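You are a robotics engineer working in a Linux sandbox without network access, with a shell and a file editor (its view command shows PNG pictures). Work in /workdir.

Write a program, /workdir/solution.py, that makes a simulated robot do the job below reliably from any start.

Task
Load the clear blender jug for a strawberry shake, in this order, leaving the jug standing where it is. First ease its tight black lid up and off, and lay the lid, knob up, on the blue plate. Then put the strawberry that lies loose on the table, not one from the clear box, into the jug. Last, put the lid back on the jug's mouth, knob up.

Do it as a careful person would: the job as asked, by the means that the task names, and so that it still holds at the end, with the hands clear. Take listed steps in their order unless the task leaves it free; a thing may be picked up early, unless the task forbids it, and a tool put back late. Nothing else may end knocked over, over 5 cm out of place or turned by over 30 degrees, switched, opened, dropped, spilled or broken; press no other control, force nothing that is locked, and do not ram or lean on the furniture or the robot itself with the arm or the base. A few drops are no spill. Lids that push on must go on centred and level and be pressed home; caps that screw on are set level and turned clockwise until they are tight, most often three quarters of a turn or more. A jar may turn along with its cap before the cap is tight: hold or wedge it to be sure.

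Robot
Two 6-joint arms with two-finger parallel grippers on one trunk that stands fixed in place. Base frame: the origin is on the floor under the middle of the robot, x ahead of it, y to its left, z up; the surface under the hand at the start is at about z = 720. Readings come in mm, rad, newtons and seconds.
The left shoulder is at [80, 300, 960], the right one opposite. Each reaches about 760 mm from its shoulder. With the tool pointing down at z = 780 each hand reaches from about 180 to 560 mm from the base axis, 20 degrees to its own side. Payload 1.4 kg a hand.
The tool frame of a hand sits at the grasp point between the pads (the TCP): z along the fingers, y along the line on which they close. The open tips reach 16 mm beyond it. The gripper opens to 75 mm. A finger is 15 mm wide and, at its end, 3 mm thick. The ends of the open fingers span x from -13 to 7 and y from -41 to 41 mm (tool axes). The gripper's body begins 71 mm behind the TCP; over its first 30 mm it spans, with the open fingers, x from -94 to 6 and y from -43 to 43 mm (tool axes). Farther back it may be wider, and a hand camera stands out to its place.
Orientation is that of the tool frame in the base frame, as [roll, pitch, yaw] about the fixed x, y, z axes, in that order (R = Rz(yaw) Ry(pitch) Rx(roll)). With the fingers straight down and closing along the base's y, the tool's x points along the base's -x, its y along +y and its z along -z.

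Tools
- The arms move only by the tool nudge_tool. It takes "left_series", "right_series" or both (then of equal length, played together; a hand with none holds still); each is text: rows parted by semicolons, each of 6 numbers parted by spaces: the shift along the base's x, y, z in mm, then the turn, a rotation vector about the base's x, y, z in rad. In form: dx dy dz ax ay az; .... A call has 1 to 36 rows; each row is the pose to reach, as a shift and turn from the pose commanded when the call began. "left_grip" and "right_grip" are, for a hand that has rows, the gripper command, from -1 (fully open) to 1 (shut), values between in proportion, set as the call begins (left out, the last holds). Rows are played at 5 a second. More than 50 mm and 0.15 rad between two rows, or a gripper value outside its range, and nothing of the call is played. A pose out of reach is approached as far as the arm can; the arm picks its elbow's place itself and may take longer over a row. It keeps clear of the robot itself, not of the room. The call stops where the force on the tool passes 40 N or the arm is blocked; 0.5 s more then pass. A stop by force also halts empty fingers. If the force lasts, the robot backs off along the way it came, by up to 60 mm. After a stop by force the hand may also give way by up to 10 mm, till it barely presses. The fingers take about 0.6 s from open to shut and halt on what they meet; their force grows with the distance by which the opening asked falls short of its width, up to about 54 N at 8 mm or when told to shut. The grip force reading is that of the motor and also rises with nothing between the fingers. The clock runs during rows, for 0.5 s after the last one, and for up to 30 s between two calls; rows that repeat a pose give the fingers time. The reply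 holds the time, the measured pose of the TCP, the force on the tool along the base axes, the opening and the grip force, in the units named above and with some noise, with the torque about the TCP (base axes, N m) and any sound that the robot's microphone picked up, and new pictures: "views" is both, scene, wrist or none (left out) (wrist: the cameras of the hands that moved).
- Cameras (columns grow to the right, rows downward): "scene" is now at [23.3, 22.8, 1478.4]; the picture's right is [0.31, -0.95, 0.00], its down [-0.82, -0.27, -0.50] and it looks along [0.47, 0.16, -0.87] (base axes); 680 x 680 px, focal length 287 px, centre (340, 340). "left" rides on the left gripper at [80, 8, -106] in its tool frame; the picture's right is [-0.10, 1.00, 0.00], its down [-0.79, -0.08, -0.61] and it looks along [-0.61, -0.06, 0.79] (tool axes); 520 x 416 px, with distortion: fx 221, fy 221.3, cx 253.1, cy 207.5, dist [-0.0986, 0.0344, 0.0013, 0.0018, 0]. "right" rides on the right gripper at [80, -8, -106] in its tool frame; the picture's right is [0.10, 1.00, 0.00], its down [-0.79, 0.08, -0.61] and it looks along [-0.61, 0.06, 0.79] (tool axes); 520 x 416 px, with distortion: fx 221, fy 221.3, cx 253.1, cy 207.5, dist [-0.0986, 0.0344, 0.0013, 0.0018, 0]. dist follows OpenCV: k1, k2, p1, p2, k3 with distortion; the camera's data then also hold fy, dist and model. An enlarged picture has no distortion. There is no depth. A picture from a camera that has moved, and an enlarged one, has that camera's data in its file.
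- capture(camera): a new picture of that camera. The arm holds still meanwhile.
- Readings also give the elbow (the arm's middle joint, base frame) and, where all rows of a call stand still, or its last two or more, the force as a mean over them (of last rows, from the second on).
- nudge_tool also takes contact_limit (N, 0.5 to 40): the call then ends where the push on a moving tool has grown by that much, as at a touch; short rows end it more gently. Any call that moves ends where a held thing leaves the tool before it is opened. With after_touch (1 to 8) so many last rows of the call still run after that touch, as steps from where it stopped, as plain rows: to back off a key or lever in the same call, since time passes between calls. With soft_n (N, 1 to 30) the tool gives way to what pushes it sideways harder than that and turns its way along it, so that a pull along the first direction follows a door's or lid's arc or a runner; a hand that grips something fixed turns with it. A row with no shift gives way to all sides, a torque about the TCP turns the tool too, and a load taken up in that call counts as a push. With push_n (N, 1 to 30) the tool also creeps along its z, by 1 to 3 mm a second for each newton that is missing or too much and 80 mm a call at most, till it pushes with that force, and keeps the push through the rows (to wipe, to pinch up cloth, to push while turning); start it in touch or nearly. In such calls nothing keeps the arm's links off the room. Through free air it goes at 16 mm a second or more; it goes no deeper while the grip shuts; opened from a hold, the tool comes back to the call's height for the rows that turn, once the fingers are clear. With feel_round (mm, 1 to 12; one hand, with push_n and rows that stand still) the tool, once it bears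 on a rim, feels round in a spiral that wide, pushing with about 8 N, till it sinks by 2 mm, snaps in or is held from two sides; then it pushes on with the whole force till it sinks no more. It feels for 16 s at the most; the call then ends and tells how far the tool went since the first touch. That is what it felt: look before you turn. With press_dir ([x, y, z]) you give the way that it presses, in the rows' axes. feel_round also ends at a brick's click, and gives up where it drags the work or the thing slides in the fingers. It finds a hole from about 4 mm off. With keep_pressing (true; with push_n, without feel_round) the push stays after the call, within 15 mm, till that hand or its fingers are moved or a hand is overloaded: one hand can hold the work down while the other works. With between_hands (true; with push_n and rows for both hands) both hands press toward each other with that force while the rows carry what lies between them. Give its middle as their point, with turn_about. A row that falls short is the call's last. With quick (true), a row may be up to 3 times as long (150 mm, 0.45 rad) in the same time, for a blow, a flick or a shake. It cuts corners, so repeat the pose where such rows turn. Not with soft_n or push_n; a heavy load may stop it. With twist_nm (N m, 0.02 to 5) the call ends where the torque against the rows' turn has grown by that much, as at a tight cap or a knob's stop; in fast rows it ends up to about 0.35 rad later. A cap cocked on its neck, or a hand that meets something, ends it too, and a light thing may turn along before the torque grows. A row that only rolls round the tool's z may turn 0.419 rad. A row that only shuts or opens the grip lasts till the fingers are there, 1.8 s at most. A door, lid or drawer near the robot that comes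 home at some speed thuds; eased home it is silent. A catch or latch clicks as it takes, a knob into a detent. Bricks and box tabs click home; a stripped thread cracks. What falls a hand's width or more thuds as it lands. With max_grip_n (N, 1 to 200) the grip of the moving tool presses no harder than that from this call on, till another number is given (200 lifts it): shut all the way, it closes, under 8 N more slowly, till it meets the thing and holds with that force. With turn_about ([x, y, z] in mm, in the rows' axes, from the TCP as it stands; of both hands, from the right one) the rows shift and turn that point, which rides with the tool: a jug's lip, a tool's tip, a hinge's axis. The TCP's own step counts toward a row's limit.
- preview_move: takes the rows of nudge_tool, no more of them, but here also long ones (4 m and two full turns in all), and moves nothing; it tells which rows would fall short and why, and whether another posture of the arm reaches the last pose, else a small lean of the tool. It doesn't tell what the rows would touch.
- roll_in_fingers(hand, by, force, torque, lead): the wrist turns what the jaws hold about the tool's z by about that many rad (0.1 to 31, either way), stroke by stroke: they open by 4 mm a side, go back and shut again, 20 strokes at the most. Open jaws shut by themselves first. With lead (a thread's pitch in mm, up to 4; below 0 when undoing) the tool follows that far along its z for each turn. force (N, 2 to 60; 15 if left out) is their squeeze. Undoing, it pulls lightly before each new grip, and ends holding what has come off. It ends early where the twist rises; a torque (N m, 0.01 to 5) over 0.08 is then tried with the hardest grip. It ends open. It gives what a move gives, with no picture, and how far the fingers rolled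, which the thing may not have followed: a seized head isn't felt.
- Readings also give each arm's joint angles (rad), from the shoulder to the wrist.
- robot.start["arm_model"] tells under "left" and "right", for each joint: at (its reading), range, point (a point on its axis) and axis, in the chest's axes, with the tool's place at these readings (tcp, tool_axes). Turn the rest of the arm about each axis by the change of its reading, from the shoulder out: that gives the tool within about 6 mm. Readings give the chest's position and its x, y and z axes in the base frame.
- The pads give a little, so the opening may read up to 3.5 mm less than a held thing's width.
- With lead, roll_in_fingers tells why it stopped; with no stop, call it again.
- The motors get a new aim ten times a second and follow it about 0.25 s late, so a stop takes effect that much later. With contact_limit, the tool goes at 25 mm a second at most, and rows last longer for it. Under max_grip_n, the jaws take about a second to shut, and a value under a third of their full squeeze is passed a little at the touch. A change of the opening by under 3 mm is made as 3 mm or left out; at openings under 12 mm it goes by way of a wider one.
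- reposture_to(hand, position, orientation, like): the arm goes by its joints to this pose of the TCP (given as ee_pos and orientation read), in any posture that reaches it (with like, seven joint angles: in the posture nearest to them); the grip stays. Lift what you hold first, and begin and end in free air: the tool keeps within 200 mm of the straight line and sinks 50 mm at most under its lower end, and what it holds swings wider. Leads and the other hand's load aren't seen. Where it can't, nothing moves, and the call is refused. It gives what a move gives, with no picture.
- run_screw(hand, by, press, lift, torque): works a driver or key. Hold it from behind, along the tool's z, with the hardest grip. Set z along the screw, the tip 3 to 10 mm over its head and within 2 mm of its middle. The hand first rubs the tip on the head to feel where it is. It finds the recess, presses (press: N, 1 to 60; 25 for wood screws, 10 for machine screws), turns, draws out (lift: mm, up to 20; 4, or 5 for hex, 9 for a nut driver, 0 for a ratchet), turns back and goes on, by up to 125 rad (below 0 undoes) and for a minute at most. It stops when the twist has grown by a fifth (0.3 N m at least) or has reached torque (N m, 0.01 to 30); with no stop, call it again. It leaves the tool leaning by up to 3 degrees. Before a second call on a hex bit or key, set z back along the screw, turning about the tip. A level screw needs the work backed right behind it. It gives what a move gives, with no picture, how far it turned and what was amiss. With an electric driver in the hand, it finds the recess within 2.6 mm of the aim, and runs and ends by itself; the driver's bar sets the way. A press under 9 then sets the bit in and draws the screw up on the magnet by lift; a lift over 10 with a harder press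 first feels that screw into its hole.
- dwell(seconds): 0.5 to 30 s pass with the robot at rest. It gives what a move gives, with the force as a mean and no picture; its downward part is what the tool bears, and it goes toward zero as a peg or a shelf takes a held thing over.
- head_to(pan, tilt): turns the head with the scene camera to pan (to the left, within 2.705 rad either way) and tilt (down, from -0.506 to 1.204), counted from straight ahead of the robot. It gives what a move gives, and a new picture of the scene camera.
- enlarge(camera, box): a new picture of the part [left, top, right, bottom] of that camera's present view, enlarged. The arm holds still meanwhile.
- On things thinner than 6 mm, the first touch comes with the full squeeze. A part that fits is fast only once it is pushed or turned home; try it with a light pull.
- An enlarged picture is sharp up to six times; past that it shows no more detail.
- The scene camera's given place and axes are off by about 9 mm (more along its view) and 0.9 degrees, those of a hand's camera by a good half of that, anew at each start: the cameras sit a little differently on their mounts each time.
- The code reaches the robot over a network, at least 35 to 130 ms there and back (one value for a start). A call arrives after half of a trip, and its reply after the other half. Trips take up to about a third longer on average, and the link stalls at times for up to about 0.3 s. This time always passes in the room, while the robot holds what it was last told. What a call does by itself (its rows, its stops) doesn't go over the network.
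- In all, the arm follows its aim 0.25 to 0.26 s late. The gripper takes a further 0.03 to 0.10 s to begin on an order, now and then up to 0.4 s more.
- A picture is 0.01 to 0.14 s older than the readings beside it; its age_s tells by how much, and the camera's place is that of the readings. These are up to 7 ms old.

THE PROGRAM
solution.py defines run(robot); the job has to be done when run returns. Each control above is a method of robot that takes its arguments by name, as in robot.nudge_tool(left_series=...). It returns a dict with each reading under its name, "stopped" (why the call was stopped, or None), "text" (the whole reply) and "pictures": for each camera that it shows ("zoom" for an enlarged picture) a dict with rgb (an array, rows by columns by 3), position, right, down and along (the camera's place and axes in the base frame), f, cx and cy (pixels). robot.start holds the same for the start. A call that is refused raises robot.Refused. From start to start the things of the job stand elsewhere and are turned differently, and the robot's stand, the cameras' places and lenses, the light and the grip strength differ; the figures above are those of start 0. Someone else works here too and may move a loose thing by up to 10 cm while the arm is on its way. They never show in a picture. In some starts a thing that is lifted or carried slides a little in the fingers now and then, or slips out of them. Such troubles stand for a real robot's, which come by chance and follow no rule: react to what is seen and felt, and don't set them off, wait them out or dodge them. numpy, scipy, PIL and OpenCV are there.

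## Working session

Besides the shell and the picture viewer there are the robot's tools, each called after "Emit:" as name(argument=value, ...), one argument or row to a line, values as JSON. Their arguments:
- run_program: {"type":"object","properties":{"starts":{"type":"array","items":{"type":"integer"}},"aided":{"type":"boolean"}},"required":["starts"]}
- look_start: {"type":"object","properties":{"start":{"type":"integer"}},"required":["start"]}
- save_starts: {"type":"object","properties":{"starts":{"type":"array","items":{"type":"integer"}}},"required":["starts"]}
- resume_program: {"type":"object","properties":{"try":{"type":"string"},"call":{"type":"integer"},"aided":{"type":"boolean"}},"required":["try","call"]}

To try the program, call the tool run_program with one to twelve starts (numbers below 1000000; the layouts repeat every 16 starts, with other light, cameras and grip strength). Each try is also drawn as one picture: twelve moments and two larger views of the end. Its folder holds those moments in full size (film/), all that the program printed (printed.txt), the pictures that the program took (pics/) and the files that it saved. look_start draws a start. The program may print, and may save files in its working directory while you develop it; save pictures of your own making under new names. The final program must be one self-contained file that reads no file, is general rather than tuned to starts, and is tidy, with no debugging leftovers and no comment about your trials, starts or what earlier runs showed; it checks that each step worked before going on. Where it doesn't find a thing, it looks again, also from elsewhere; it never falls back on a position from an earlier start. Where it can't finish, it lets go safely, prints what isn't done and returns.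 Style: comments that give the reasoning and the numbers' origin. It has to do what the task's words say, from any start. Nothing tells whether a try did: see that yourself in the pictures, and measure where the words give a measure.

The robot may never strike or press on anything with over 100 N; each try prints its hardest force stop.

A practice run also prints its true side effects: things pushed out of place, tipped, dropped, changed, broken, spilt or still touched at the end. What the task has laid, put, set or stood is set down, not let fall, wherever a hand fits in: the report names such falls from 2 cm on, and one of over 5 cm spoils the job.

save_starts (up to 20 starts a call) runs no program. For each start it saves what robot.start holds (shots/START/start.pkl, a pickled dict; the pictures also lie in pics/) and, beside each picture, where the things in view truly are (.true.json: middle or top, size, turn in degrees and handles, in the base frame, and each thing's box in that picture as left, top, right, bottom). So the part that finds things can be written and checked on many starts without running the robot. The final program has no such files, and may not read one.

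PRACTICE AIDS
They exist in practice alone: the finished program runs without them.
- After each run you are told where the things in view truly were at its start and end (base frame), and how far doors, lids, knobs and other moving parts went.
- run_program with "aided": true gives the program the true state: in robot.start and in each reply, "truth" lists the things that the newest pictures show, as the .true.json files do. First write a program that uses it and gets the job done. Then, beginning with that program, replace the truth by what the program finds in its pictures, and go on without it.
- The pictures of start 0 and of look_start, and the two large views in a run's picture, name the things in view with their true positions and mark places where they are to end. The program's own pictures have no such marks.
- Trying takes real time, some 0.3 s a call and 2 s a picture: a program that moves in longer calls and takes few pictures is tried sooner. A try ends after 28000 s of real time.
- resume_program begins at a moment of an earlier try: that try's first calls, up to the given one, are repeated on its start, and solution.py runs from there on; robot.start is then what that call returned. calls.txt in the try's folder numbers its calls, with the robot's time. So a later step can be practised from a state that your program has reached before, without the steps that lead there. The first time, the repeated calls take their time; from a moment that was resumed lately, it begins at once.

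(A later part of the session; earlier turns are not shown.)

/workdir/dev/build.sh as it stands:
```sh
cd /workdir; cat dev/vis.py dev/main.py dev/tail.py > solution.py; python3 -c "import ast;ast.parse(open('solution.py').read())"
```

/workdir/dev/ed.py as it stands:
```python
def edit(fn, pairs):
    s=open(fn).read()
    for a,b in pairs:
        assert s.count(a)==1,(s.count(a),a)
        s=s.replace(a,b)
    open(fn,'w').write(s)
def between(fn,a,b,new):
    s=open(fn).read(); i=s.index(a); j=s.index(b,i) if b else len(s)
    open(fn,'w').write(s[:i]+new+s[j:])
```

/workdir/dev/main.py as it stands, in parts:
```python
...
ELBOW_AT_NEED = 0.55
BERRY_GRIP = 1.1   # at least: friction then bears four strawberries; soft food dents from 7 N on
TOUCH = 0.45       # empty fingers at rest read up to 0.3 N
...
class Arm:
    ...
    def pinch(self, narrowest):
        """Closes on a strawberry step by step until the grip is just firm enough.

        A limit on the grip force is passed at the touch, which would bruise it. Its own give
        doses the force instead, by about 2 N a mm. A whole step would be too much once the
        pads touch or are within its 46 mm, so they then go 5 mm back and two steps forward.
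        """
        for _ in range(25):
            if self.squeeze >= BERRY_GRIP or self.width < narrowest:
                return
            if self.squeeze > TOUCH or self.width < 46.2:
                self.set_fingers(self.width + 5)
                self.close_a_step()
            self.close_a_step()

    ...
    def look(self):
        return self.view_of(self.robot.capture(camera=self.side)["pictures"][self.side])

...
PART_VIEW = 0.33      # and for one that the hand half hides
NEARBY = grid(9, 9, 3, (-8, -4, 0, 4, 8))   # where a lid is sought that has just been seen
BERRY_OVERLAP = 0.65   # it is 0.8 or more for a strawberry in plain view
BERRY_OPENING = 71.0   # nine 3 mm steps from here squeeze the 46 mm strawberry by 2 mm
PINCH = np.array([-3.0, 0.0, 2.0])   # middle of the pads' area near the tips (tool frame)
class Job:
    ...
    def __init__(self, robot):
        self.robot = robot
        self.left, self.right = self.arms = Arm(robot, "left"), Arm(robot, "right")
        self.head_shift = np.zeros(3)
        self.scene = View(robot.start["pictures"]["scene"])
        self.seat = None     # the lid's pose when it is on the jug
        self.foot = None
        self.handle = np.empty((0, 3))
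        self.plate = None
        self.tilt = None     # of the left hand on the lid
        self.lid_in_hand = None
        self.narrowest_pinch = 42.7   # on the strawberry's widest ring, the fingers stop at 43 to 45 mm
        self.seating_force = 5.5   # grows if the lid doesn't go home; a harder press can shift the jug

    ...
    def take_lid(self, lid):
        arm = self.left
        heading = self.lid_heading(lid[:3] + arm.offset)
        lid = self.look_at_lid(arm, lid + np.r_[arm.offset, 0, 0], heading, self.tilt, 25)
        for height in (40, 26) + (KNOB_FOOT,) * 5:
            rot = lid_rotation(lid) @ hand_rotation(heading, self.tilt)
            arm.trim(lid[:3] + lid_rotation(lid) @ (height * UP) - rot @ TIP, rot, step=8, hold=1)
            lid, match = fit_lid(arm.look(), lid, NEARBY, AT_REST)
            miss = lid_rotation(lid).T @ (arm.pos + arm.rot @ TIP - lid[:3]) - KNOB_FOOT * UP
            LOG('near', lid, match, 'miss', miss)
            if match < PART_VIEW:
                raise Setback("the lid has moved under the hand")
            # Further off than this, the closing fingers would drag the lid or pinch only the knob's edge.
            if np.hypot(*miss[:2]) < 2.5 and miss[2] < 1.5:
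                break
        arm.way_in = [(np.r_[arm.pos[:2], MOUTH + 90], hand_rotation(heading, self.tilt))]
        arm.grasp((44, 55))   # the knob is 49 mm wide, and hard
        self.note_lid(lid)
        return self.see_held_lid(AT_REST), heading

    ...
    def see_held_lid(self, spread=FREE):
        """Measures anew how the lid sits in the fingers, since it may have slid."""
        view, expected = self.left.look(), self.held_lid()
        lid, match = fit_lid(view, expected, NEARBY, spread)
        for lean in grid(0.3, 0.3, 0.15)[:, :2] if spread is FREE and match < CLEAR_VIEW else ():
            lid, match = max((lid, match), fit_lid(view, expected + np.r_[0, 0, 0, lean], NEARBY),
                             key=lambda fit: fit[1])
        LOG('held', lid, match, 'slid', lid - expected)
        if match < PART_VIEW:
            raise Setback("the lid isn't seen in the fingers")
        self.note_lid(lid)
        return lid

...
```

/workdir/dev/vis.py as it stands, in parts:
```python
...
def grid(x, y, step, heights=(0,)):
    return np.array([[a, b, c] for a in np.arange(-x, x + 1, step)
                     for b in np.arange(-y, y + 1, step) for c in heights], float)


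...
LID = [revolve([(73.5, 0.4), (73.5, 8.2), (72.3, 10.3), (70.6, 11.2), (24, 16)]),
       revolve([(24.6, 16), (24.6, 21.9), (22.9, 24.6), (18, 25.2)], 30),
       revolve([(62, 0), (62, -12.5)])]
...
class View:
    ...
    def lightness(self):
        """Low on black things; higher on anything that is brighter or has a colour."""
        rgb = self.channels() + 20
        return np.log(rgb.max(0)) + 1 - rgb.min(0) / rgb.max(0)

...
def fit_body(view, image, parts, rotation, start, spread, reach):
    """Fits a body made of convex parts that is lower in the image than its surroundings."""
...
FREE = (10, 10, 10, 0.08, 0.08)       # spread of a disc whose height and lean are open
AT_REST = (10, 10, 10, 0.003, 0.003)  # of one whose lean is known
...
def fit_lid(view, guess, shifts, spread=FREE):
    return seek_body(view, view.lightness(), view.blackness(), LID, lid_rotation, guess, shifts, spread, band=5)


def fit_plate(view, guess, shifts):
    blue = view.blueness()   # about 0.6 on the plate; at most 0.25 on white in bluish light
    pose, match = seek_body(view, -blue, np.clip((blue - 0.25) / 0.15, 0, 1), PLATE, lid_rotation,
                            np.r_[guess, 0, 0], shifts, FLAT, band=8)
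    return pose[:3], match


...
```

View /workdir/dev/m.png

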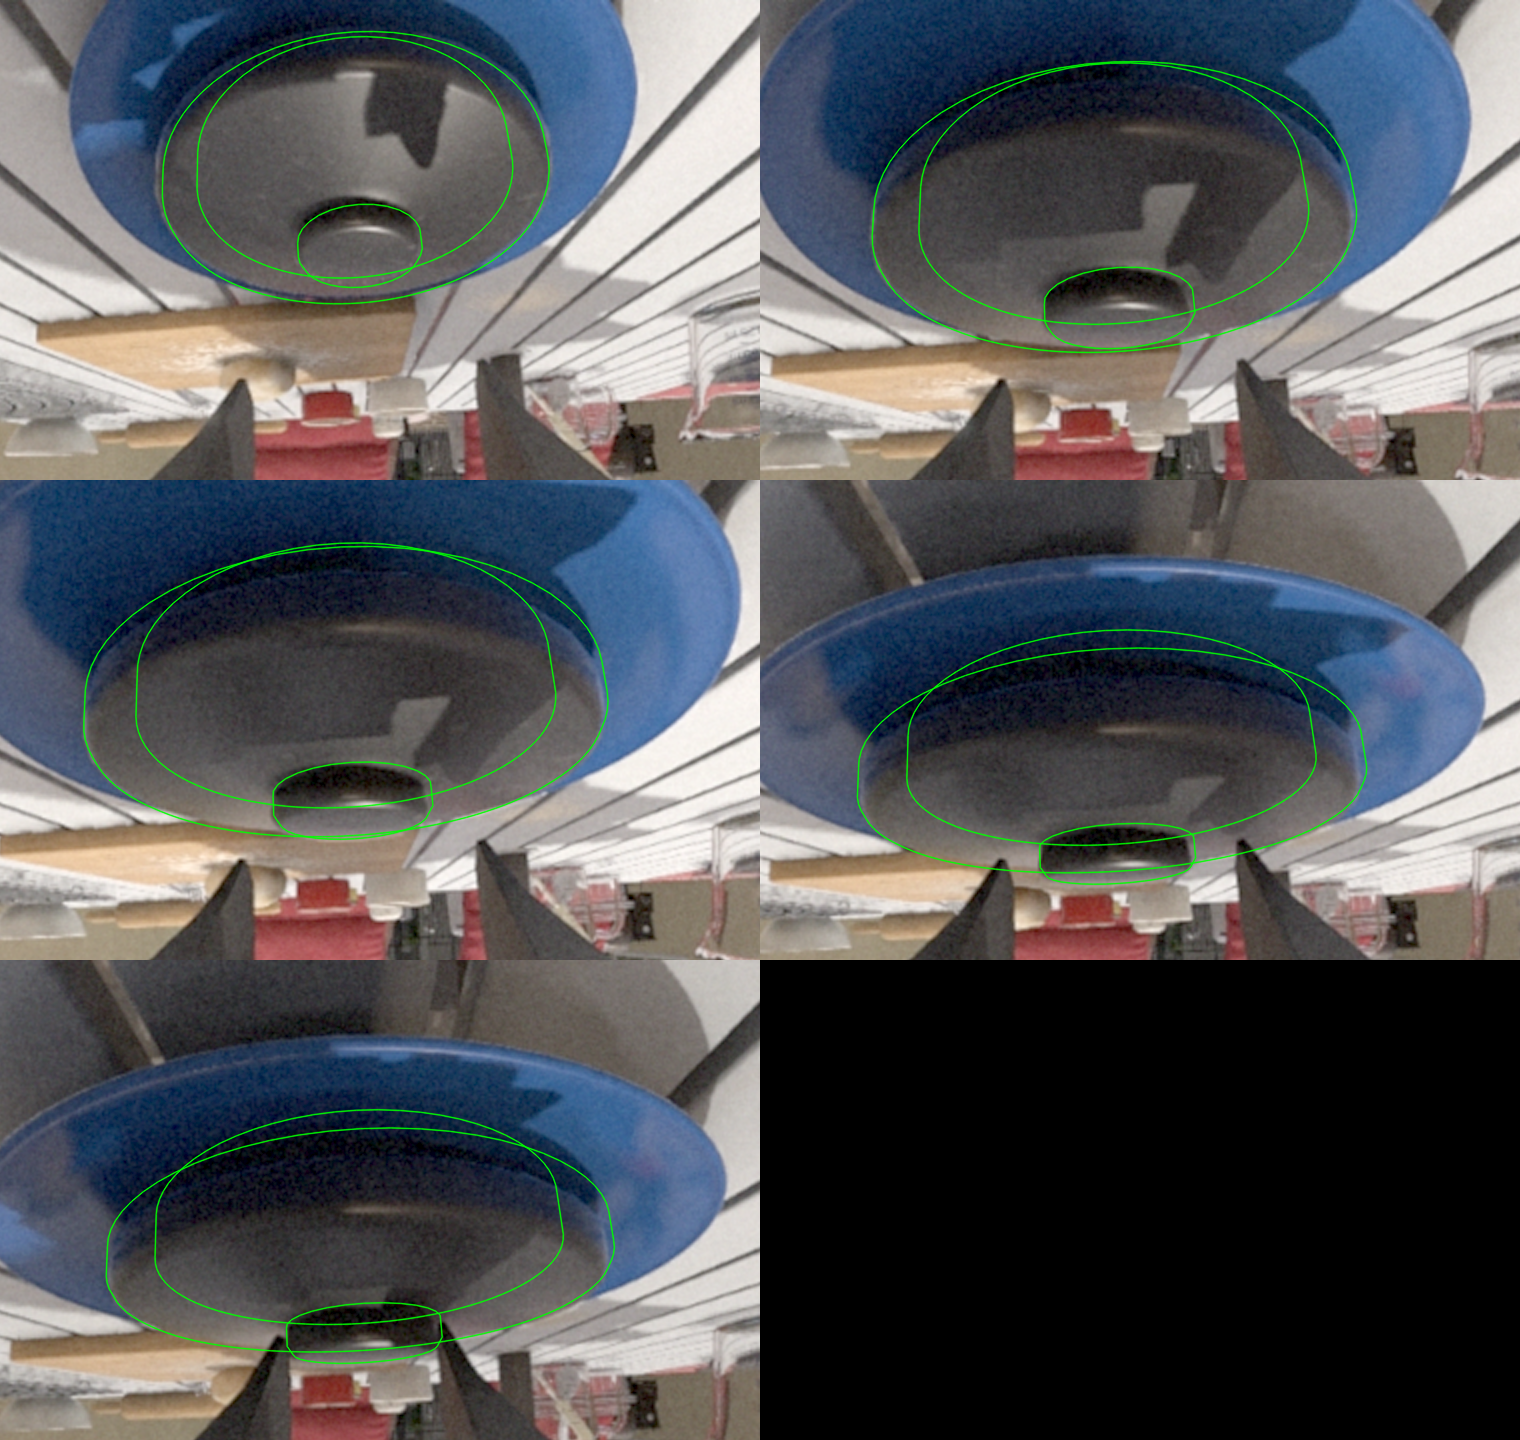

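```bash
cd /workdir && cat dev/pinches.py; for r in 047 053; do python3 dev/pinches.py $r; done; sed -n 143,200p runs/053_start60/log.txt | cut -c1-150; grep "^plan" runs/053_*/log.txt
```

```text
import pickle,glob,sys
for d in sorted(glob.glob('/workdir/runs/%s_*'%sys.argv[1])):
    L=pickle.load(open(d+'/log.pkl','rb')); out=[]
    for i,(n,k,r) in enumerate(L):
        if n=='nudge_tool' and 'right_series' in k:
            g=k.get('right_grip'); a=None if g is None else (1-g)*37.5
            if r['right_gripper_force']>0.5 or r['stopped']: out.append(('#%d %.1f>'%(i,a) if a else '')+'%.1f/%.1f'%(r['right_gripper_width'],r['right_gripper_force'])+('!' if r['stopped'] else ''))
    print(d[18:],' '.join(out))
start41 #85 44.5>44.4/1.9! 44.4/1.6 44.4/1.8 44.4/1.3 44.4/2.1 44.4/2.0 44.4/2.0 44.4/1.8
start42 #86 44.5>44.3/1.0 44.3/1.8 44.3/1.0 44.3/1.5 44.3/1.6 44.3/2.0 44.3/1.5 44.3/1.8
start43 #86 44.4>44.4/2.0! 44.4/1.5 44.4/1.8 44.4/2.1 44.4/1.6 44.4/1.8 44.4/1.7 44.4/2.1
start44 
start45 #85 44.5>44.4/2.0 44.4/1.8 44.4/1.3 44.4/1.4 44.4/1.6 44.4/1.4 44.4/1.4 44.4/1.8
start46 #93 42.5>42.4/1.2
start47 #84 44.5>44.4/1.9 44.4/1.4 44.4/1.2 44.4/1.7 44.4/1.6 44.4/1.3 44.4/1.3 44.4/1.5 44.4/1.0
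start49 #86 44.4>44.2/1.3 44.2/1.3 44.2/1.2 44.2/1.1 44.2/1.3 44.2/1.2 44.2/1.2 44.2/1.2 44.2/0.9
start50 #102 44.4>44.2/0.8 44.2/1.7 44.2/1.2 44.2/1.6 44.2/1.5 44.2/1.1 44.2/1.0 44.2/1.6
start51 #83 44.6>44.5/2.2 44.5/2.3 44.5/2.1 44.5/1.4 44.5/2.3 44.5/1.9 44.5/1.9 44.5/1.9 44.5/2.2
start52 #86 44.4>44.2/1.5 44.2/1.9 44.2/1.5 44.2/1.6 44.2/2.0 44.2/1.2 44.2/1.3 44.2/1.7
start55 #83 44.4>44.2/1.7! 44.2/1.5 44.2/2.0 44.2/1.0 44.2/1.5 44.2/1.7 44.2/1.3 44.2/1.6
start48 #85 44.6>44.5/1.3 44.5/1.6 44.5/1.3 44.5/1.9 44.5/1.5 44.5/1.5 44.5/1.4 44.5/1.6
start53 #87 44.6>44.2/1.0 44.2/1.7 44.2/1.9 44.2/1.4 44.2/1.5 44.2/1.4 44.2/1.2 44.2/1.2
start54 #82 44.4>44.2/2.4 44.2/1.8 44.2/1.4 44.2/1.7 44.2/1.6 44.2/1.7 44.2/1.9 44.2/1.5
start56 #82 44.6>44.2/2.1 44.2/0.7 44.2/1.1 44.2/1.4 44.2/1.1 44.2/1.7 44.2/1.3 44.2/1.5
start57 #86 44.5>44.3/1.2 44.3/1.6 44.3/1.8 44.3/1.3 44.3/1.6 44.3/1.7 44.3/1.4 44.3/1.2
start58 #89 44.4>44.4/1.5 44.4/2.6 44.4/2.0 44.4/2.4 44.4/1.7 44.4/1.9 44.4/1.9 44.4/1.7
start59 #82 44.5>44.3/1.7 44.3/1.4 44.3/1.7 44.3/2.0 44.3/1.7 44.3/1.7 44.3/1.6 44.3/1.6
start60 #83 44.4>44.2/1.1 44.2/1.4 #118 44.4>44.2/1.3 44.2/1.6 44.2/1.0 44.2/1.3 44.2/1.3 44.2/1.4 44.2/0.8 44.2/1.2 44.2/1.1
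start61 #82 44.7>44.3/1.8 44.3/1.7 44.3/1.7 44.3/2.1 44.3/1.4 44.3/1.6 44.3/2.2 44.3/2.2
start62 #86 44.5>44.4/1.7 44.4/1.9 44.4/1.6 44.4/1.6 44.4/1.8 44.4/1.8 44.4/1.6 44.4/1.7
start63 #85 44.6>44.5/1.9 44.5/1.9 44.5/1.3 44.5/1.3 44.5/1.4 44.5/1.8 44.5/1.5 44.5/1.5
start65 #82 44.6>44.4/1.5 44.4/1.1 44.4/2.0 44.4/1.8 44.4/1.5 44.4/2.0 44.4/1.6 44.4/1.8 44.4/1.5
foot [0.1 0.1 0. ] 0.70 0.72
handle -9.00
  #96 capture scene | 
  #97 enlarge scene | 
in jug 0 
  #98 enlarge scene | 
find berry [ 490.2 -207.1  741.5] [ 492.6 -209.2  741.7] [288.   80.2] 0.96
plan right [ 0.  0. -1.] 0.00 [ 0.3  0.1 -1. ]
right t 106.80 pos [ 484.7 -214.9  992.4] by [227.  187.3 -32.7] f [-5.2 -1.3 -2.5] w 71.00 0.00 
right t 109.00 pos [ 487.6 -211.1  828.1] by [   3.5    1.4 -165.9] f [-4.8 -0.8  0.5] w 71.00 0.00 
  #101 capture right | 
see berry [ 492.6 -215.7  745.3] [288.   80.2] 0.97 planned [ 489.2 -216.3  744.5] [288.   80.2] behind 0.00
right t 110.80 pos [ 496.  -212.7  794.5] by [  4.1  -1.8 -36.6] f [-5.2 -1.3  1.5] w 71.00 0.10 
  #103 capture right | 
see berry [ 492.3 -219.   743.5] [288.   80.2] 0.95
miss [ 4.6  3.5 49. ] across 5.49
right t 112.20 pos [ 492.  -214.4  766. ] by [ -4.6  -3.5 -29. ] f [1.8 1.  1.1] w 71.00 0.00 
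  #105 capture right | 
see berry [ 492.8 -221.2  743.2] [288.   80.2] 0.93
miss [ 0.1  3.9 20.8] across 1.32
right t 113.70 pos [ 489.5 -218.   742.9] by [ -0.1  -3.9 -20.8] f [-2.3  0.3  1.4] w 71.00 0.00 
  #107 capture right | 
see berry [ 492.3 -222.2  744.5] [288.   80.2] 0.94
miss [-1.9  1.3 -3.6] across -1.40
right t 114.70 pos [ 489.7 -220.4  743. ] by [ 1.9 -1.3  3.6] f [-2.4 -0.4  1. ] w 71.00 0.00 
  #109 capture right | 
see berry [ 492.1 -222.3  744.5] [288.   80.2] 0.95
miss [-1.5 -0.9 -3.5] across -1.73
right t 115.80 pos [ 489.8 -220.6  743.1] by [0. 0. 0.] f [-2.2  0.3  0.2] w 68.00 0.10 
right t 116.70 pos [ 489.8 -220.5  743.1] by [0. 0. 0.] f [-3.7 -0.8  0.2] w 65.00 0.00 
right t 117.70 pos [ 489.9 -220.5  743.1] by [0. 0. 0.] f [-2.8  0.1  1.7] w 62.00 0.00 
right t 118.70 pos [ 489.9 -220.5  743.1] by [0. 0. 0.] f [-3.9  0.2 -0.1] w 59.10 0.10 
right t 119.60 pos [ 490.  -220.5  743.1] by [0. 0. 0.] f [-2.2  0.6  0.8] w 56.10 0.00 
right t 120.60 pos [ 490.  -220.6  743.1] by [0. 0. 0.] f [-3.2  0.1  1. ] w 53.10 0.20 
right t 121.60 pos [ 490.  -220.6  743.1] by [0. 0. 0.] f [-3.3 -0.2  1.4] w 50.20 0.00 
right t 122.50 pos [ 490.1 -220.6  743.2] by [0. 0. 0.] f [-2.6  0.5  0.4] w 46.90 0.10 
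right t 123.50 pos [ 490.1 -220.6  743.2] by [0. 0. 0.] f [-2.6  0.7  0. ] w 44.20 1.30 
feel 44.20 [1.3, 1.1, 1.3]
right t 127.00 pos [ 486.2 -221.1  762.9] by [ 0.  0. 30.] f [ 0.9  0.6 -2.7] w 44.20 1.60 
release 25 25.00
right t 129.00 pos [ 489.5 -220.2  822.1] by [ 3.5  0.7 60.1] f [-0.1  0.  -3.2] w 44.20 1.00 
right t 131.40 pos [ 491.8 -214.4  991.2] by [ -1.3   6.7 169.7] f [-0.1 -0.4 -4.1] w 44.20 1.30 
right t 135.60 pos [452.3  -2.7 993.8] by [-41.2 213.2  -9.4] f [5.  4.  2.4] w 44.20 1.30 
right t 136.30 pos [448.8  -1.2 977.4] by [ -1.7   1.5 -12. ] f [5.8 4.5 1.9] w 44.20 1.40 
right t 137.70 pos [450.7   0.2 951.1] by [  1.8  -0.  -20.6] f [6.3 5.4 1. ] w 44.20 0.80 
right t 139.30 pos [450.2  -2.7 913. ] by [ -0.1  -1.4 -39.3] f [6.2 5.  2. ] w 44.20 1.20 
right t 140.70 pos [451.4  -0.7 907.4] by [  0.4   1.5 -11.2] f [2.2 1.9 1.5] w 44.20 1.10 
release miss [0.8 0.5 5.6]
     #129 heard: thud
right t 142.20 pos [451.2  -0.6 907.4] by [0. 0. 0.] f [-0.1  0.  -0.2] w 58.10 0.00 
right t 143.60 pos [452.6  -0.8 988.1] by [-0.6 -0.6 74.4] f [-5.5 -5.  -2.8] w 58.10 0.00 
right t 146.70 pos [ 259.4 -399.  1009.3] by [-192.6 -399.2   26.9] f [ 2.2 -0.6  1.8] w 74.90 0.00 
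  #132 enlarge scene | 
in jug 0.95 [  19.2   26.5 -158. ]
  #133 capture scene | 
  #134 enlarge scene | 
flat lid [515.5 312.4 739. ] [515.8 312.2 739. ] [0. 0.] 0.61
  #135 enlarge scene | 
runs/053_start48/log.txt:plan right [ 0.  0. -1.] -0.00 [ 0.3  0.  -1. ]
runs/053_start53/log.txt:plan right [ 0.  0. -1.] -0.00 [ 0.2  0.1 -1. ]
runs/053_start54/log.txt:plan right [ 0.  0. -1.] 0.00 [ 0.3  0.  -1. ]
runs/053_start56/log.txt:plan right [ 0.2  0.1 -1. ] 0.00 [ 0.4  0.1 -0.9]
runs/053_start57/log.txt:plan right [ 0.  0. -1.] 0.00 [ 0.3  0.  -1. ]
runs/053_start58/log.txt:plan right [ 0.  0. -1.] 0.00 [ 0.3 -0.  -1. ]
runs/053_start59/log.txt:plan right [ 0.2  0.1 -1. ] 0.13 [ 0.4  0.1 -0.9]
runs/053_start60/log.txt:plan right [ 0.  0. -1.] 0.00 [ 0.3  0.  -1. ]
runs/053_start60/log.txt:plan right [ 0.  0. -1.] 0.00 [ 0.3  0.1 -1. ]
runs/053_start61/log.txt:plan right [ 0.  0. -1.] 0.00 [ 0.2  0.1 -1. ]
runs/053_start62/log.txt:plan right [ 0.  0. -1.] -0.00 [ 0.3 -0.  -1. ]
runs/053_start63/log.txt:plan right [ 0.2 -0.  -1. ] 0.25 [ 0.5  0.  -0.9]
runs/053_start65/log.txt:plan right [ 0.6 -0.  -0.8] 1.08 [ 0.8  0.1 -0.6]
```

```bash
cd /workdir && ls runs/053_start60; ls runs | sed 's/_.*//' | uniq -c | tr '\n' ' '; for r in 040 041 042 043 044 045 046 048 049 050 051 052; do python3 dev/pinches.py $r 2>/dev/null | cut -c1-260; done | head -120
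```

```text
calls.txt
film
film.png
log.pkl
log.txt
pics
printed.txt
solution.py
      1 002       1 003       1 004       1 005       1 006       1 007       1 008       1 009       6 010       4 011       4 012       2 013       1 014       1 015      12 016       1 017       1 018      10 019       1 020       1 021       1 022       1 023       1 024      12 025       1 026       1 027       1 028       1 029       1 030       1 031       1 032       1 033       1 034       1 035       1 036       1 037       1 038       1 039       1 040       1 041       1 042       1 043       1 044       1 045       1 046      12 047       1 048       6 049       6 050       8 051       3 052      12 053 start41 #84 44.5>44.4/2.1 44.4/2.1 44.4/1.8
start43 #84 44.4>44.4/1.9 44.4/1.5 44.4/2.1
start44 #87 44.5>44.4/1.7 44.4/1.7 44.4/1.7 #127 49.1>49.0/2.6 #168 42.4>42.3/1.0 #173 41.6>41.5/1.7 41.5/2.0 41.5/2.0 #213 41.0>40.6/0.8 #249 42.2>41.8/0.9 #254 41.3>40.9/1.1 #302 40.1>39.7/0.7 #307 39.3>39.1/1.7 #345 42.4>42.0/1.4 #386 41.3>40.9/0.7 #391 40.
start46 #99 42.5>42.4/1.4 71.1/0.7 71.2/1.0 71.2/1.2 71.1/0.1!
start49 #85 44.4>44.2/1.1 44.2/1.2 44.2/1.2 #123 53.3>53.0/0.6 #126 50.5>49.9/0.7 #191 42.1>41.9/1.7! 41.9/2.0 41.9/1.8 71.0/1.0 #220 68.5>68.2/1.0 #223 73.2>73.3/1.0 #224 70.8>73.3/0.9 #234 70.8>73.3/0.7 #237 70.8>73.3/0.6 #241 70.8>73.3/0.6 #249 70.8>73.3/0.
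start50 #85 44.4>44.2/1.2 44.2/1.2 #165 68.2>69.0/7.3 #250 43.4>43.2/0.6 #255 42.7>42.5/1.5 42.5/1.7 42.5/2.0 #286 44.4>44.2/0.8 #291 43.7>43.5/2.2! 43.5/1.7 43.5/1.7 #322 44.1>43.9/1.6 43.9/1.0 43.9/2.2 #353 44.4>44.2/1.6 44.2/1.2 44.2/1.6 44.2/0.8 44.2/1.1 4
start41 #85 44.5>44.3/1.8 44.3/1.5 44.3/2.2 #155 43.5>43.1/0.8 #160 42.6>42.5/1.8! 42.5/2.1 42.5/2.2
start43 #89 44.4>44.2/0.7 44.4/1.3 44.4/1.3
start44 #85 44.5>44.4/1.8 44.4/1.5 44.4/2.0 #128 47.7>47.3/0.6 #131 44.8>44.4/1.4 #135 46.8>46.4/0.7 #138 43.9>43.8/1.6 43.8/1.8 43.8/2.2 #169 44.2>43.8/1.0 #174 43.3>43.2/2.2 43.2/1.3 43.2/1.7 #205 44.5>44.1/0.8 #210 43.6>43.2/1.0 43.2/1.2 43.2/1.5 #245 44.5>
start46 #87 44.4>44.1/1.7 44.3/0.8
start49 #92 44.5>44.3/2.0 44.3/1.2 44.3/1.3 #140 42.6>42.2/0.8 #145 41.8>41.8/1.4! 41.8/2.0 41.8/1.4 #180 44.2>43.8/1.0 #185 43.3>43.2/2.5! 43.2/1.9 43.2/1.4
start50 #90 44.4>44.2/1.3 44.2/1.2 44.2/1.4 #121 44.4>44.2/1.0 #126 43.7>43.5/2.0 43.2/0.9 43.2/0.8
start41 #84 44.5>44.3/1.2 44.3/2.1 44.3/1.4 #118 43.5>43.2/0.9 #123 42.7>42.5/2.1 42.5/2.1 42.5/1.8
start43 #83 44.4>44.4/1.7 44.4/1.6 44.4/1.1 #180 43.5>43.2/0.9 #185 42.8>42.6/2.2 42.6/1.7 42.6/1.7 #217 44.4>44.2/0.7 #222 43.7>43.5/2.0 43.5/1.5 43.5/1.5 #256 44.0>43.7/1.7 43.7/1.4 43.7/1.7 #352 43.3>43.0/0.8 #357 42.6>42.3/2.8! 42.3/2.4 42.3/2.3 42.3/2.4 4
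start46 #99 42.5>42.2/1.0 #130 44.4>44.3/1.4! 44.3/1.9 44.3/2.3 #166 43.5>43.1/0.9 #171 42.5>42.4/1.6 42.4/1.0 42.4/1.1 #205 43.5>43.1/0.9 43.1/0.9 43.1/0.8 #263 43.5>43.1/1.2 #268 42.7>42.6/2.6! 42.6/1.8 42.6/2.3 #300 44.0>43.5/0.6 #305 43.1>42.9/1.1 42.9/1.3
start47 #84 44.5>44.4/2.3 44.4/1.9 44.4/2.1 #121 50.3>49.9/0.7 #130 43.3>43.0/0.7 #135 42.6>42.2/1.3 42.2/1.7 42.2/1.7 #166 44.5>44.2/1.4 44.2/1.8 44.2/1.4 #197 44.5>44.4/1.3 44.2/1.6 44.2/1.4 #228 44.5>44.2/1.4 44.4/2.0 44.2/2.1 44.4/1.6 44.2/1.3 44.2/1.2 44.
start49 #85 44.5>44.3/1.8! 44.3/2.2 44.3/1.9 #126 42.5>42.2/1.4 42.2/1.5 42.2/1.1 #168 43.6>43.4/1.1 43.2/0.7 40.2/0.1! #208 43.6>43.0/0.6 #213 42.6>42.2/0.9 #218 41.7>41.6/1.9! 41.6/1.0 41.4/1.7 #258 43.1>42.7/1.2 #268 41.3>41.3/2.0! 41.3/1.4 41.3/2.8 41.3/2.
start50 #88 44.4>44.2/1.3 #93 43.7>43.5/1.8 43.5/1.6 43.5/1.8 #133 43.7>43.5/1.8 43.5/0.9 43.5/1.8 #175 43.7>43.2/1.3 43.2/1.5 43.5/1.1 #210 43.4>43.2/0.7 #215 42.7>42.5/2.0 42.5/1.8 42.5/1.2 #249 43.4>43.2/0.6 #254 42.7>42.5/1.6 42.5/1.2 42.5/1.8 42.5/1.7 42.
start51 #82 44.6>44.3/1.7 44.3/1.3 44.3/1.2 #115 44.6>44.2/0.7 #120 43.6>43.6/1.7 43.6/2.3 43.6/1.8 #155 43.6>43.4/1.1 43.4/1.3 43.4/1.7 #193 44.6>44.5/2.2 44.5/2.0 44.5/2.3 #224 44.6>44.1/0.6 #229 43.6>43.3/1.2 43.3/1.1 43.3/0.9 43.3/1.2 43.2/0.9
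start55 #83 44.4>44.2/1.7 44.2/1.3 44.2/2.2 #116 44.4>44.2/0.7 #121 43.7>43.5/0.8 43.5/1.6 43.5/1.9 #164 42.7>42.5/1.7! 42.5/1.9 42.5/1.6 #195 44.1>43.9/0.8 #200 43.1>42.8/1.6 42.8/1.4 42.8/1.1 #236 43.4>43.2/1.0 43.2/1.1 43.2/1.5 43.2/1.1 43.2/1.5 43.2/1.2 43
start41 #86 44.5>44.3/2.0 44.3/1.5 44.3/2.3 #120 43.6>43.3/1.4 43.2/1.0 #153 44.5>44.4/2.2! 44.4/2.1 44.4/2.0 #189 43.5>43.2/1.0 #194 42.7>42.5/2.1! 42.6/2.3 42.6/2.0 #230 43.2>43.0/1.6! 43.0/1.6 43.0/1.5 43.0/1.4 43.0/1.7 43.0/1.6 43.0/1.2 43.0/1.7
start43 #85 44.4>44.4/1.5 44.4/1.4 44.4/1.4 #125 43.5>43.2/0.8 #130 42.8>42.6/2.0 42.6/2.8 42.6/2.0 #161 44.2>43.9/2.6 43.9/2.6 43.9/1.8 #203 45.6>45.1/0.8 #208 44.6>44.4/1.7 44.4/1.6 44.4/1.1 #239 44.4>44.2/1.0 44.2/1.1 44.2/1.0 44.2/1.1 44.2/1.7 44.2/1.3 44.
start46 #86 44.4>44.3/1.6 44.3/1.1 44.3/2.0 #119 44.4>44.1/0.7 #124 43.7>43.1/1.0 #129 42.7>42.6/1.2! 42.6/1.3 42.6/1.9 #166 44.0>43.7/1.1 #171 43.3>42.9/1.8 42.9/1.9 42.9/2.4 #214 42.7>42.4/1.9 42.6/1.7 42.6/1.1 #243 50.5>50.0/0.8 #250 43.5>43.1/0.8 #255 42.7
```

```bash
cd /workdir && cp dev/main.py dev/old/main_053.py && cp dev/vis.py dev/old/vis_053.py && python3 - <<'EOF'
import sys; sys.path.insert(0,'dev')
from ed import edit
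edit('dev/vis.py',[('''def fit_plate(view''','''def track_lid(view, last, spread):
    """The lid near where it was just seen. On the plate it mirrors the blue and a search can
    settle on a false edge, so the last pose, refined within 3 mm, is a candidate as well."""
    return max(fit_body(view, view.lightness(), LID, lid_rotation, last, spread, 3),
               fit_lid(view, last, grid(9, 9, 3, (-8, -4, 0, 4, 8)), spread), key=lambda fit: fit[1])


def fit_plate(view''')])
edit('dev/main.py',[
('NEARBY = grid(9, 9, 3, (-8, -4, 0, 4, 8))   # where a lid is sought that has just been seen\n',''),
('fit_lid(arm.look(), lid, NEARBY, AT_REST)','track_lid(arm.look(), lid, AT_REST)'),
('fit_lid(view, expected, NEARBY, spread)','track_lid(view, expected, spread)'),
('''fit_lid(view, expected + np.r_[0, 0, 0, lean], NEARBY),
                             key=lambda fit: fit[1])''','''track_lid(view, expected + np.r_[0, 0, 0, lean], FREE),
                             key=lambda fit: fit[1])'''),
])
EOF
sh dev/build.sh && sed -i 's/^BERRY_OPENING = 71.0/BERRY_OPENING = 69.0/; s/self.width < 46.2:/self.width < 44.2:/; s/if self.squeeze > TOUCH or self.width < 44.2:/if self.width < 44.2:/; s/^BERRY_GRIP = 1.1/BERRY_GRIP = 2.6/; s/self.narrowest_pinch = 42.7/self.narrowest_pinch = 39.7/' solution.py && grep -n "44.2\|BERRY_OPENING =\|BERRY_GRIP =\|narrowest_pinch =" solution.py
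```

```text
439:BERRY_GRIP = 2.6   # at least: friction then bears four strawberries; soft food dents from 7 N on
632:            if self.width < 44.2:
692:BERRY_OPENING = 69.0   # nine 3 mm steps from here squeeze the 46 mm strawberry by 2 mm
710:        self.narrowest_pinch = 39.7   # on the strawberry's widest ring, the fingers stop at 43 to 45 mm
1140:        narrowest, self.narrowest_pinch = self.narrowest_pinch, max(38, self.narrowest_pinch - 1.7)
```

Emit:
run_program(
  starts=[60,53,58,51],
  aided=true,
)

```text
start 60: the program ran to its end; ended at 158 s after 143 calls; force stops 0; side effects: none; picture: runs/054_start60/film.png
truly, at the start (base frame, mm): blender lid middle [453.0, -8.0, 932.0], turned -10.0 degrees; side plate middle [518.0, 296.0, 730.0], turned 93.0 degrees; strawberry middle [547.0, -236.0, 742.0], turned 92.0 degrees; blender jug middle [478.0, -13.0, 823.0], turned -10.0 degrees; dough ball middle [755.0, 232.0, 753.0]; pastry board middle [750.0, 230.0, 728.0], turned -88.0 degrees
truly, at the end (base frame, mm): blender lid middle [454.0, -9.0, 932.0], turned -9.0 degrees; side plate middle [518.0, 296.0, 730.0], turned 93.0 degrees; strawberry middle [428.0, 4.0, 762.0], turned 65.0 degrees; blender jug middle [478.0, -13.0, 823.0], turned -10.0 degrees
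Done: the strawberry is in the jug and the lid is back on.

start 53: the program ran to its end; ended at 236 s after 205 calls; force stops 0; side effects: none; picture: runs/054_start53/film.png
truly, at the start (base frame, mm): blender lid middle [580.0, 0.0, 932.0], turned -90.0 degrees; side plate middle [435.0, 322.0, 730.0], turned 54.0 degrees; strawberry middle [422.0, -108.0, 742.0], turned 147.0 degrees; blender jug middle [580.0, -25.0, 823.0], turned -90.0 degrees; dough ball middle [755.0, 232.0, 753.0]; pastry board middle [750.0, 230.0, 728.0], turned -88.0 degrees
truly, at the end (base frame, mm): blender lid middle [580.0, -1.0, 932.0], turned -72.0 degrees; side plate middle [435.0, 322.0, 730.0], turned 54.0 degrees; strawberry middle [551.0, 13.0, 773.0], turned -31.0 degrees; blender jug middle [580.0, -25.0, 823.0], turned -90.0 degrees
Setback: the right arm was stopped: stopped in row 9 (right hand): the held thing left the tool; the commanded pose is now the measured one
Setback: the right arm was stopped: stopped in row 4 (right hand): the held thing left the tool; the commanded pose is now the measured one
Setback: it slipped out of the left hand
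Setback: the left arm was stopped: stopped in row 1 (left hand): the held thing left the tool; the commanded pose is now the measured one
Setback: it slipped out of the left hand
Done: the strawberry is in the jug and the lid is back on.

start 58: the program ran to its end; ended at 155 s after 138 calls; force stops 0; side effects: none; picture: runs/054_start58/film.png
truly, at the start (base frame, mm): blender lid middle [517.0, -90.0, 932.0], turned 172.0 degrees; side plate middle [476.0, 287.0, 730.0], turned -155.0 degrees; strawberry middle [474.0, -351.0, 742.0], turned 37.0 degrees; blender jug middle [492.0, -86.0, 823.0], turned 172.0 degrees; dough ball middle [755.0, 182.0, 753.0]; pastry board middle [750.0, 180.0, 728.0], turned -88.0 degrees
truly, at the end (base frame, mm): blender lid middle [515.0, -89.0, 932.0], turned 173.0 degrees; side plate middle [476.0, 287.0, 730.0], turned -155.0 degrees; strawberry middle [523.0, -66.0, 765.0], turned 8.0 degrees; blender jug middle [492.0, -87.0, 823.0], turned 172.0 degrees
Done: the strawberry is in the jug and the lid is back on.

start 51: the program ran to its end; ended at 162 s after 141 calls; force stops 0; side effects: none; picture: runs/054_start51/film.png
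truly, at the start (base frame, mm): blender lid middle [489.0, -50.0, 932.0], turned -171.0 degrees; side plate middle [401.0, 171.0, 730.0], turned -92.0 degrees; strawberry middle [544.0, -235.0, 742.0], turned 26.0 degrees; blender jug middle [464.0, -54.0, 823.0], turned -171.0 degrees; dough ball middle [755.0, 182.0, 753.0]; pastry board middle [750.0, 180.0, 728.0], turned -88.0 degrees
truly, at the end (base frame, mm): blender lid middle [488.0, -50.0, 932.0], turned -177.0 degrees; side plate middle [401.0, 171.0, 730.0], turned -92.0 degrees; strawberry middle [470.0, -60.0, 764.0], turned 39.0 degrees; blender jug middle [464.0, -54.0, 823.0], turned -171.0 degrees
Done: the strawberry is in the jug and the lid is back on.
```

```bash
cd /workdir && python3 dev/pinches.py 054; for d in runs/054_*; do echo $d $(grep "^near" $d/log.txt | sed -E 's/.*\] ([0-9.]+) miss.*/\1/' | tr '\n' ' '); done
```

```text
start51 #82 45.5>45.2/1.0 #85 42.7>43.2/4.7 43.2/5.2 43.2/5.2 43.2/4.8 43.0/4.2 43.0/4.6 43.0/4.2 43.0/5.2 43.0/4.3
start53 #93 42.6>42.9/3.8 42.9/3.2 42.9/4.1 42.9/3.2! 42.9/3.7 42.7/2.7! 42.7/3.0 42.7/3.3 42.7/3.1 42.7/3.1
start58 #82 45.4>45.1/0.9 #85 42.6>42.3/6.6! 42.3/6.4 42.3/6.6 42.3/6.2 42.3/6.2 42.3/6.4 42.3/6.7 42.3/7.1
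start60 #82 45.4>45.2/0.6 #85 42.7>41.9/5.2 41.9/5.6 41.9/5.6 41.9/5.1 41.9/6.6 41.9/6.0 41.9/5.7 41.9/5.8
runs/054_start51 0.95 0.94 0.81 0.85 0.87 0.73 0.72
runs/054_start53 0.70 0.67 0.75 0.60 0.58 0.63 0.61 0.56 0.56 0.64 0.63 0.68 0.56 0.52
runs/054_start58 0.98 0.94 0.88 0.58 0.57 0.49
runs/054_start60 0.81 1.00 0.83 0.59 0.62 0.69 0.72
```

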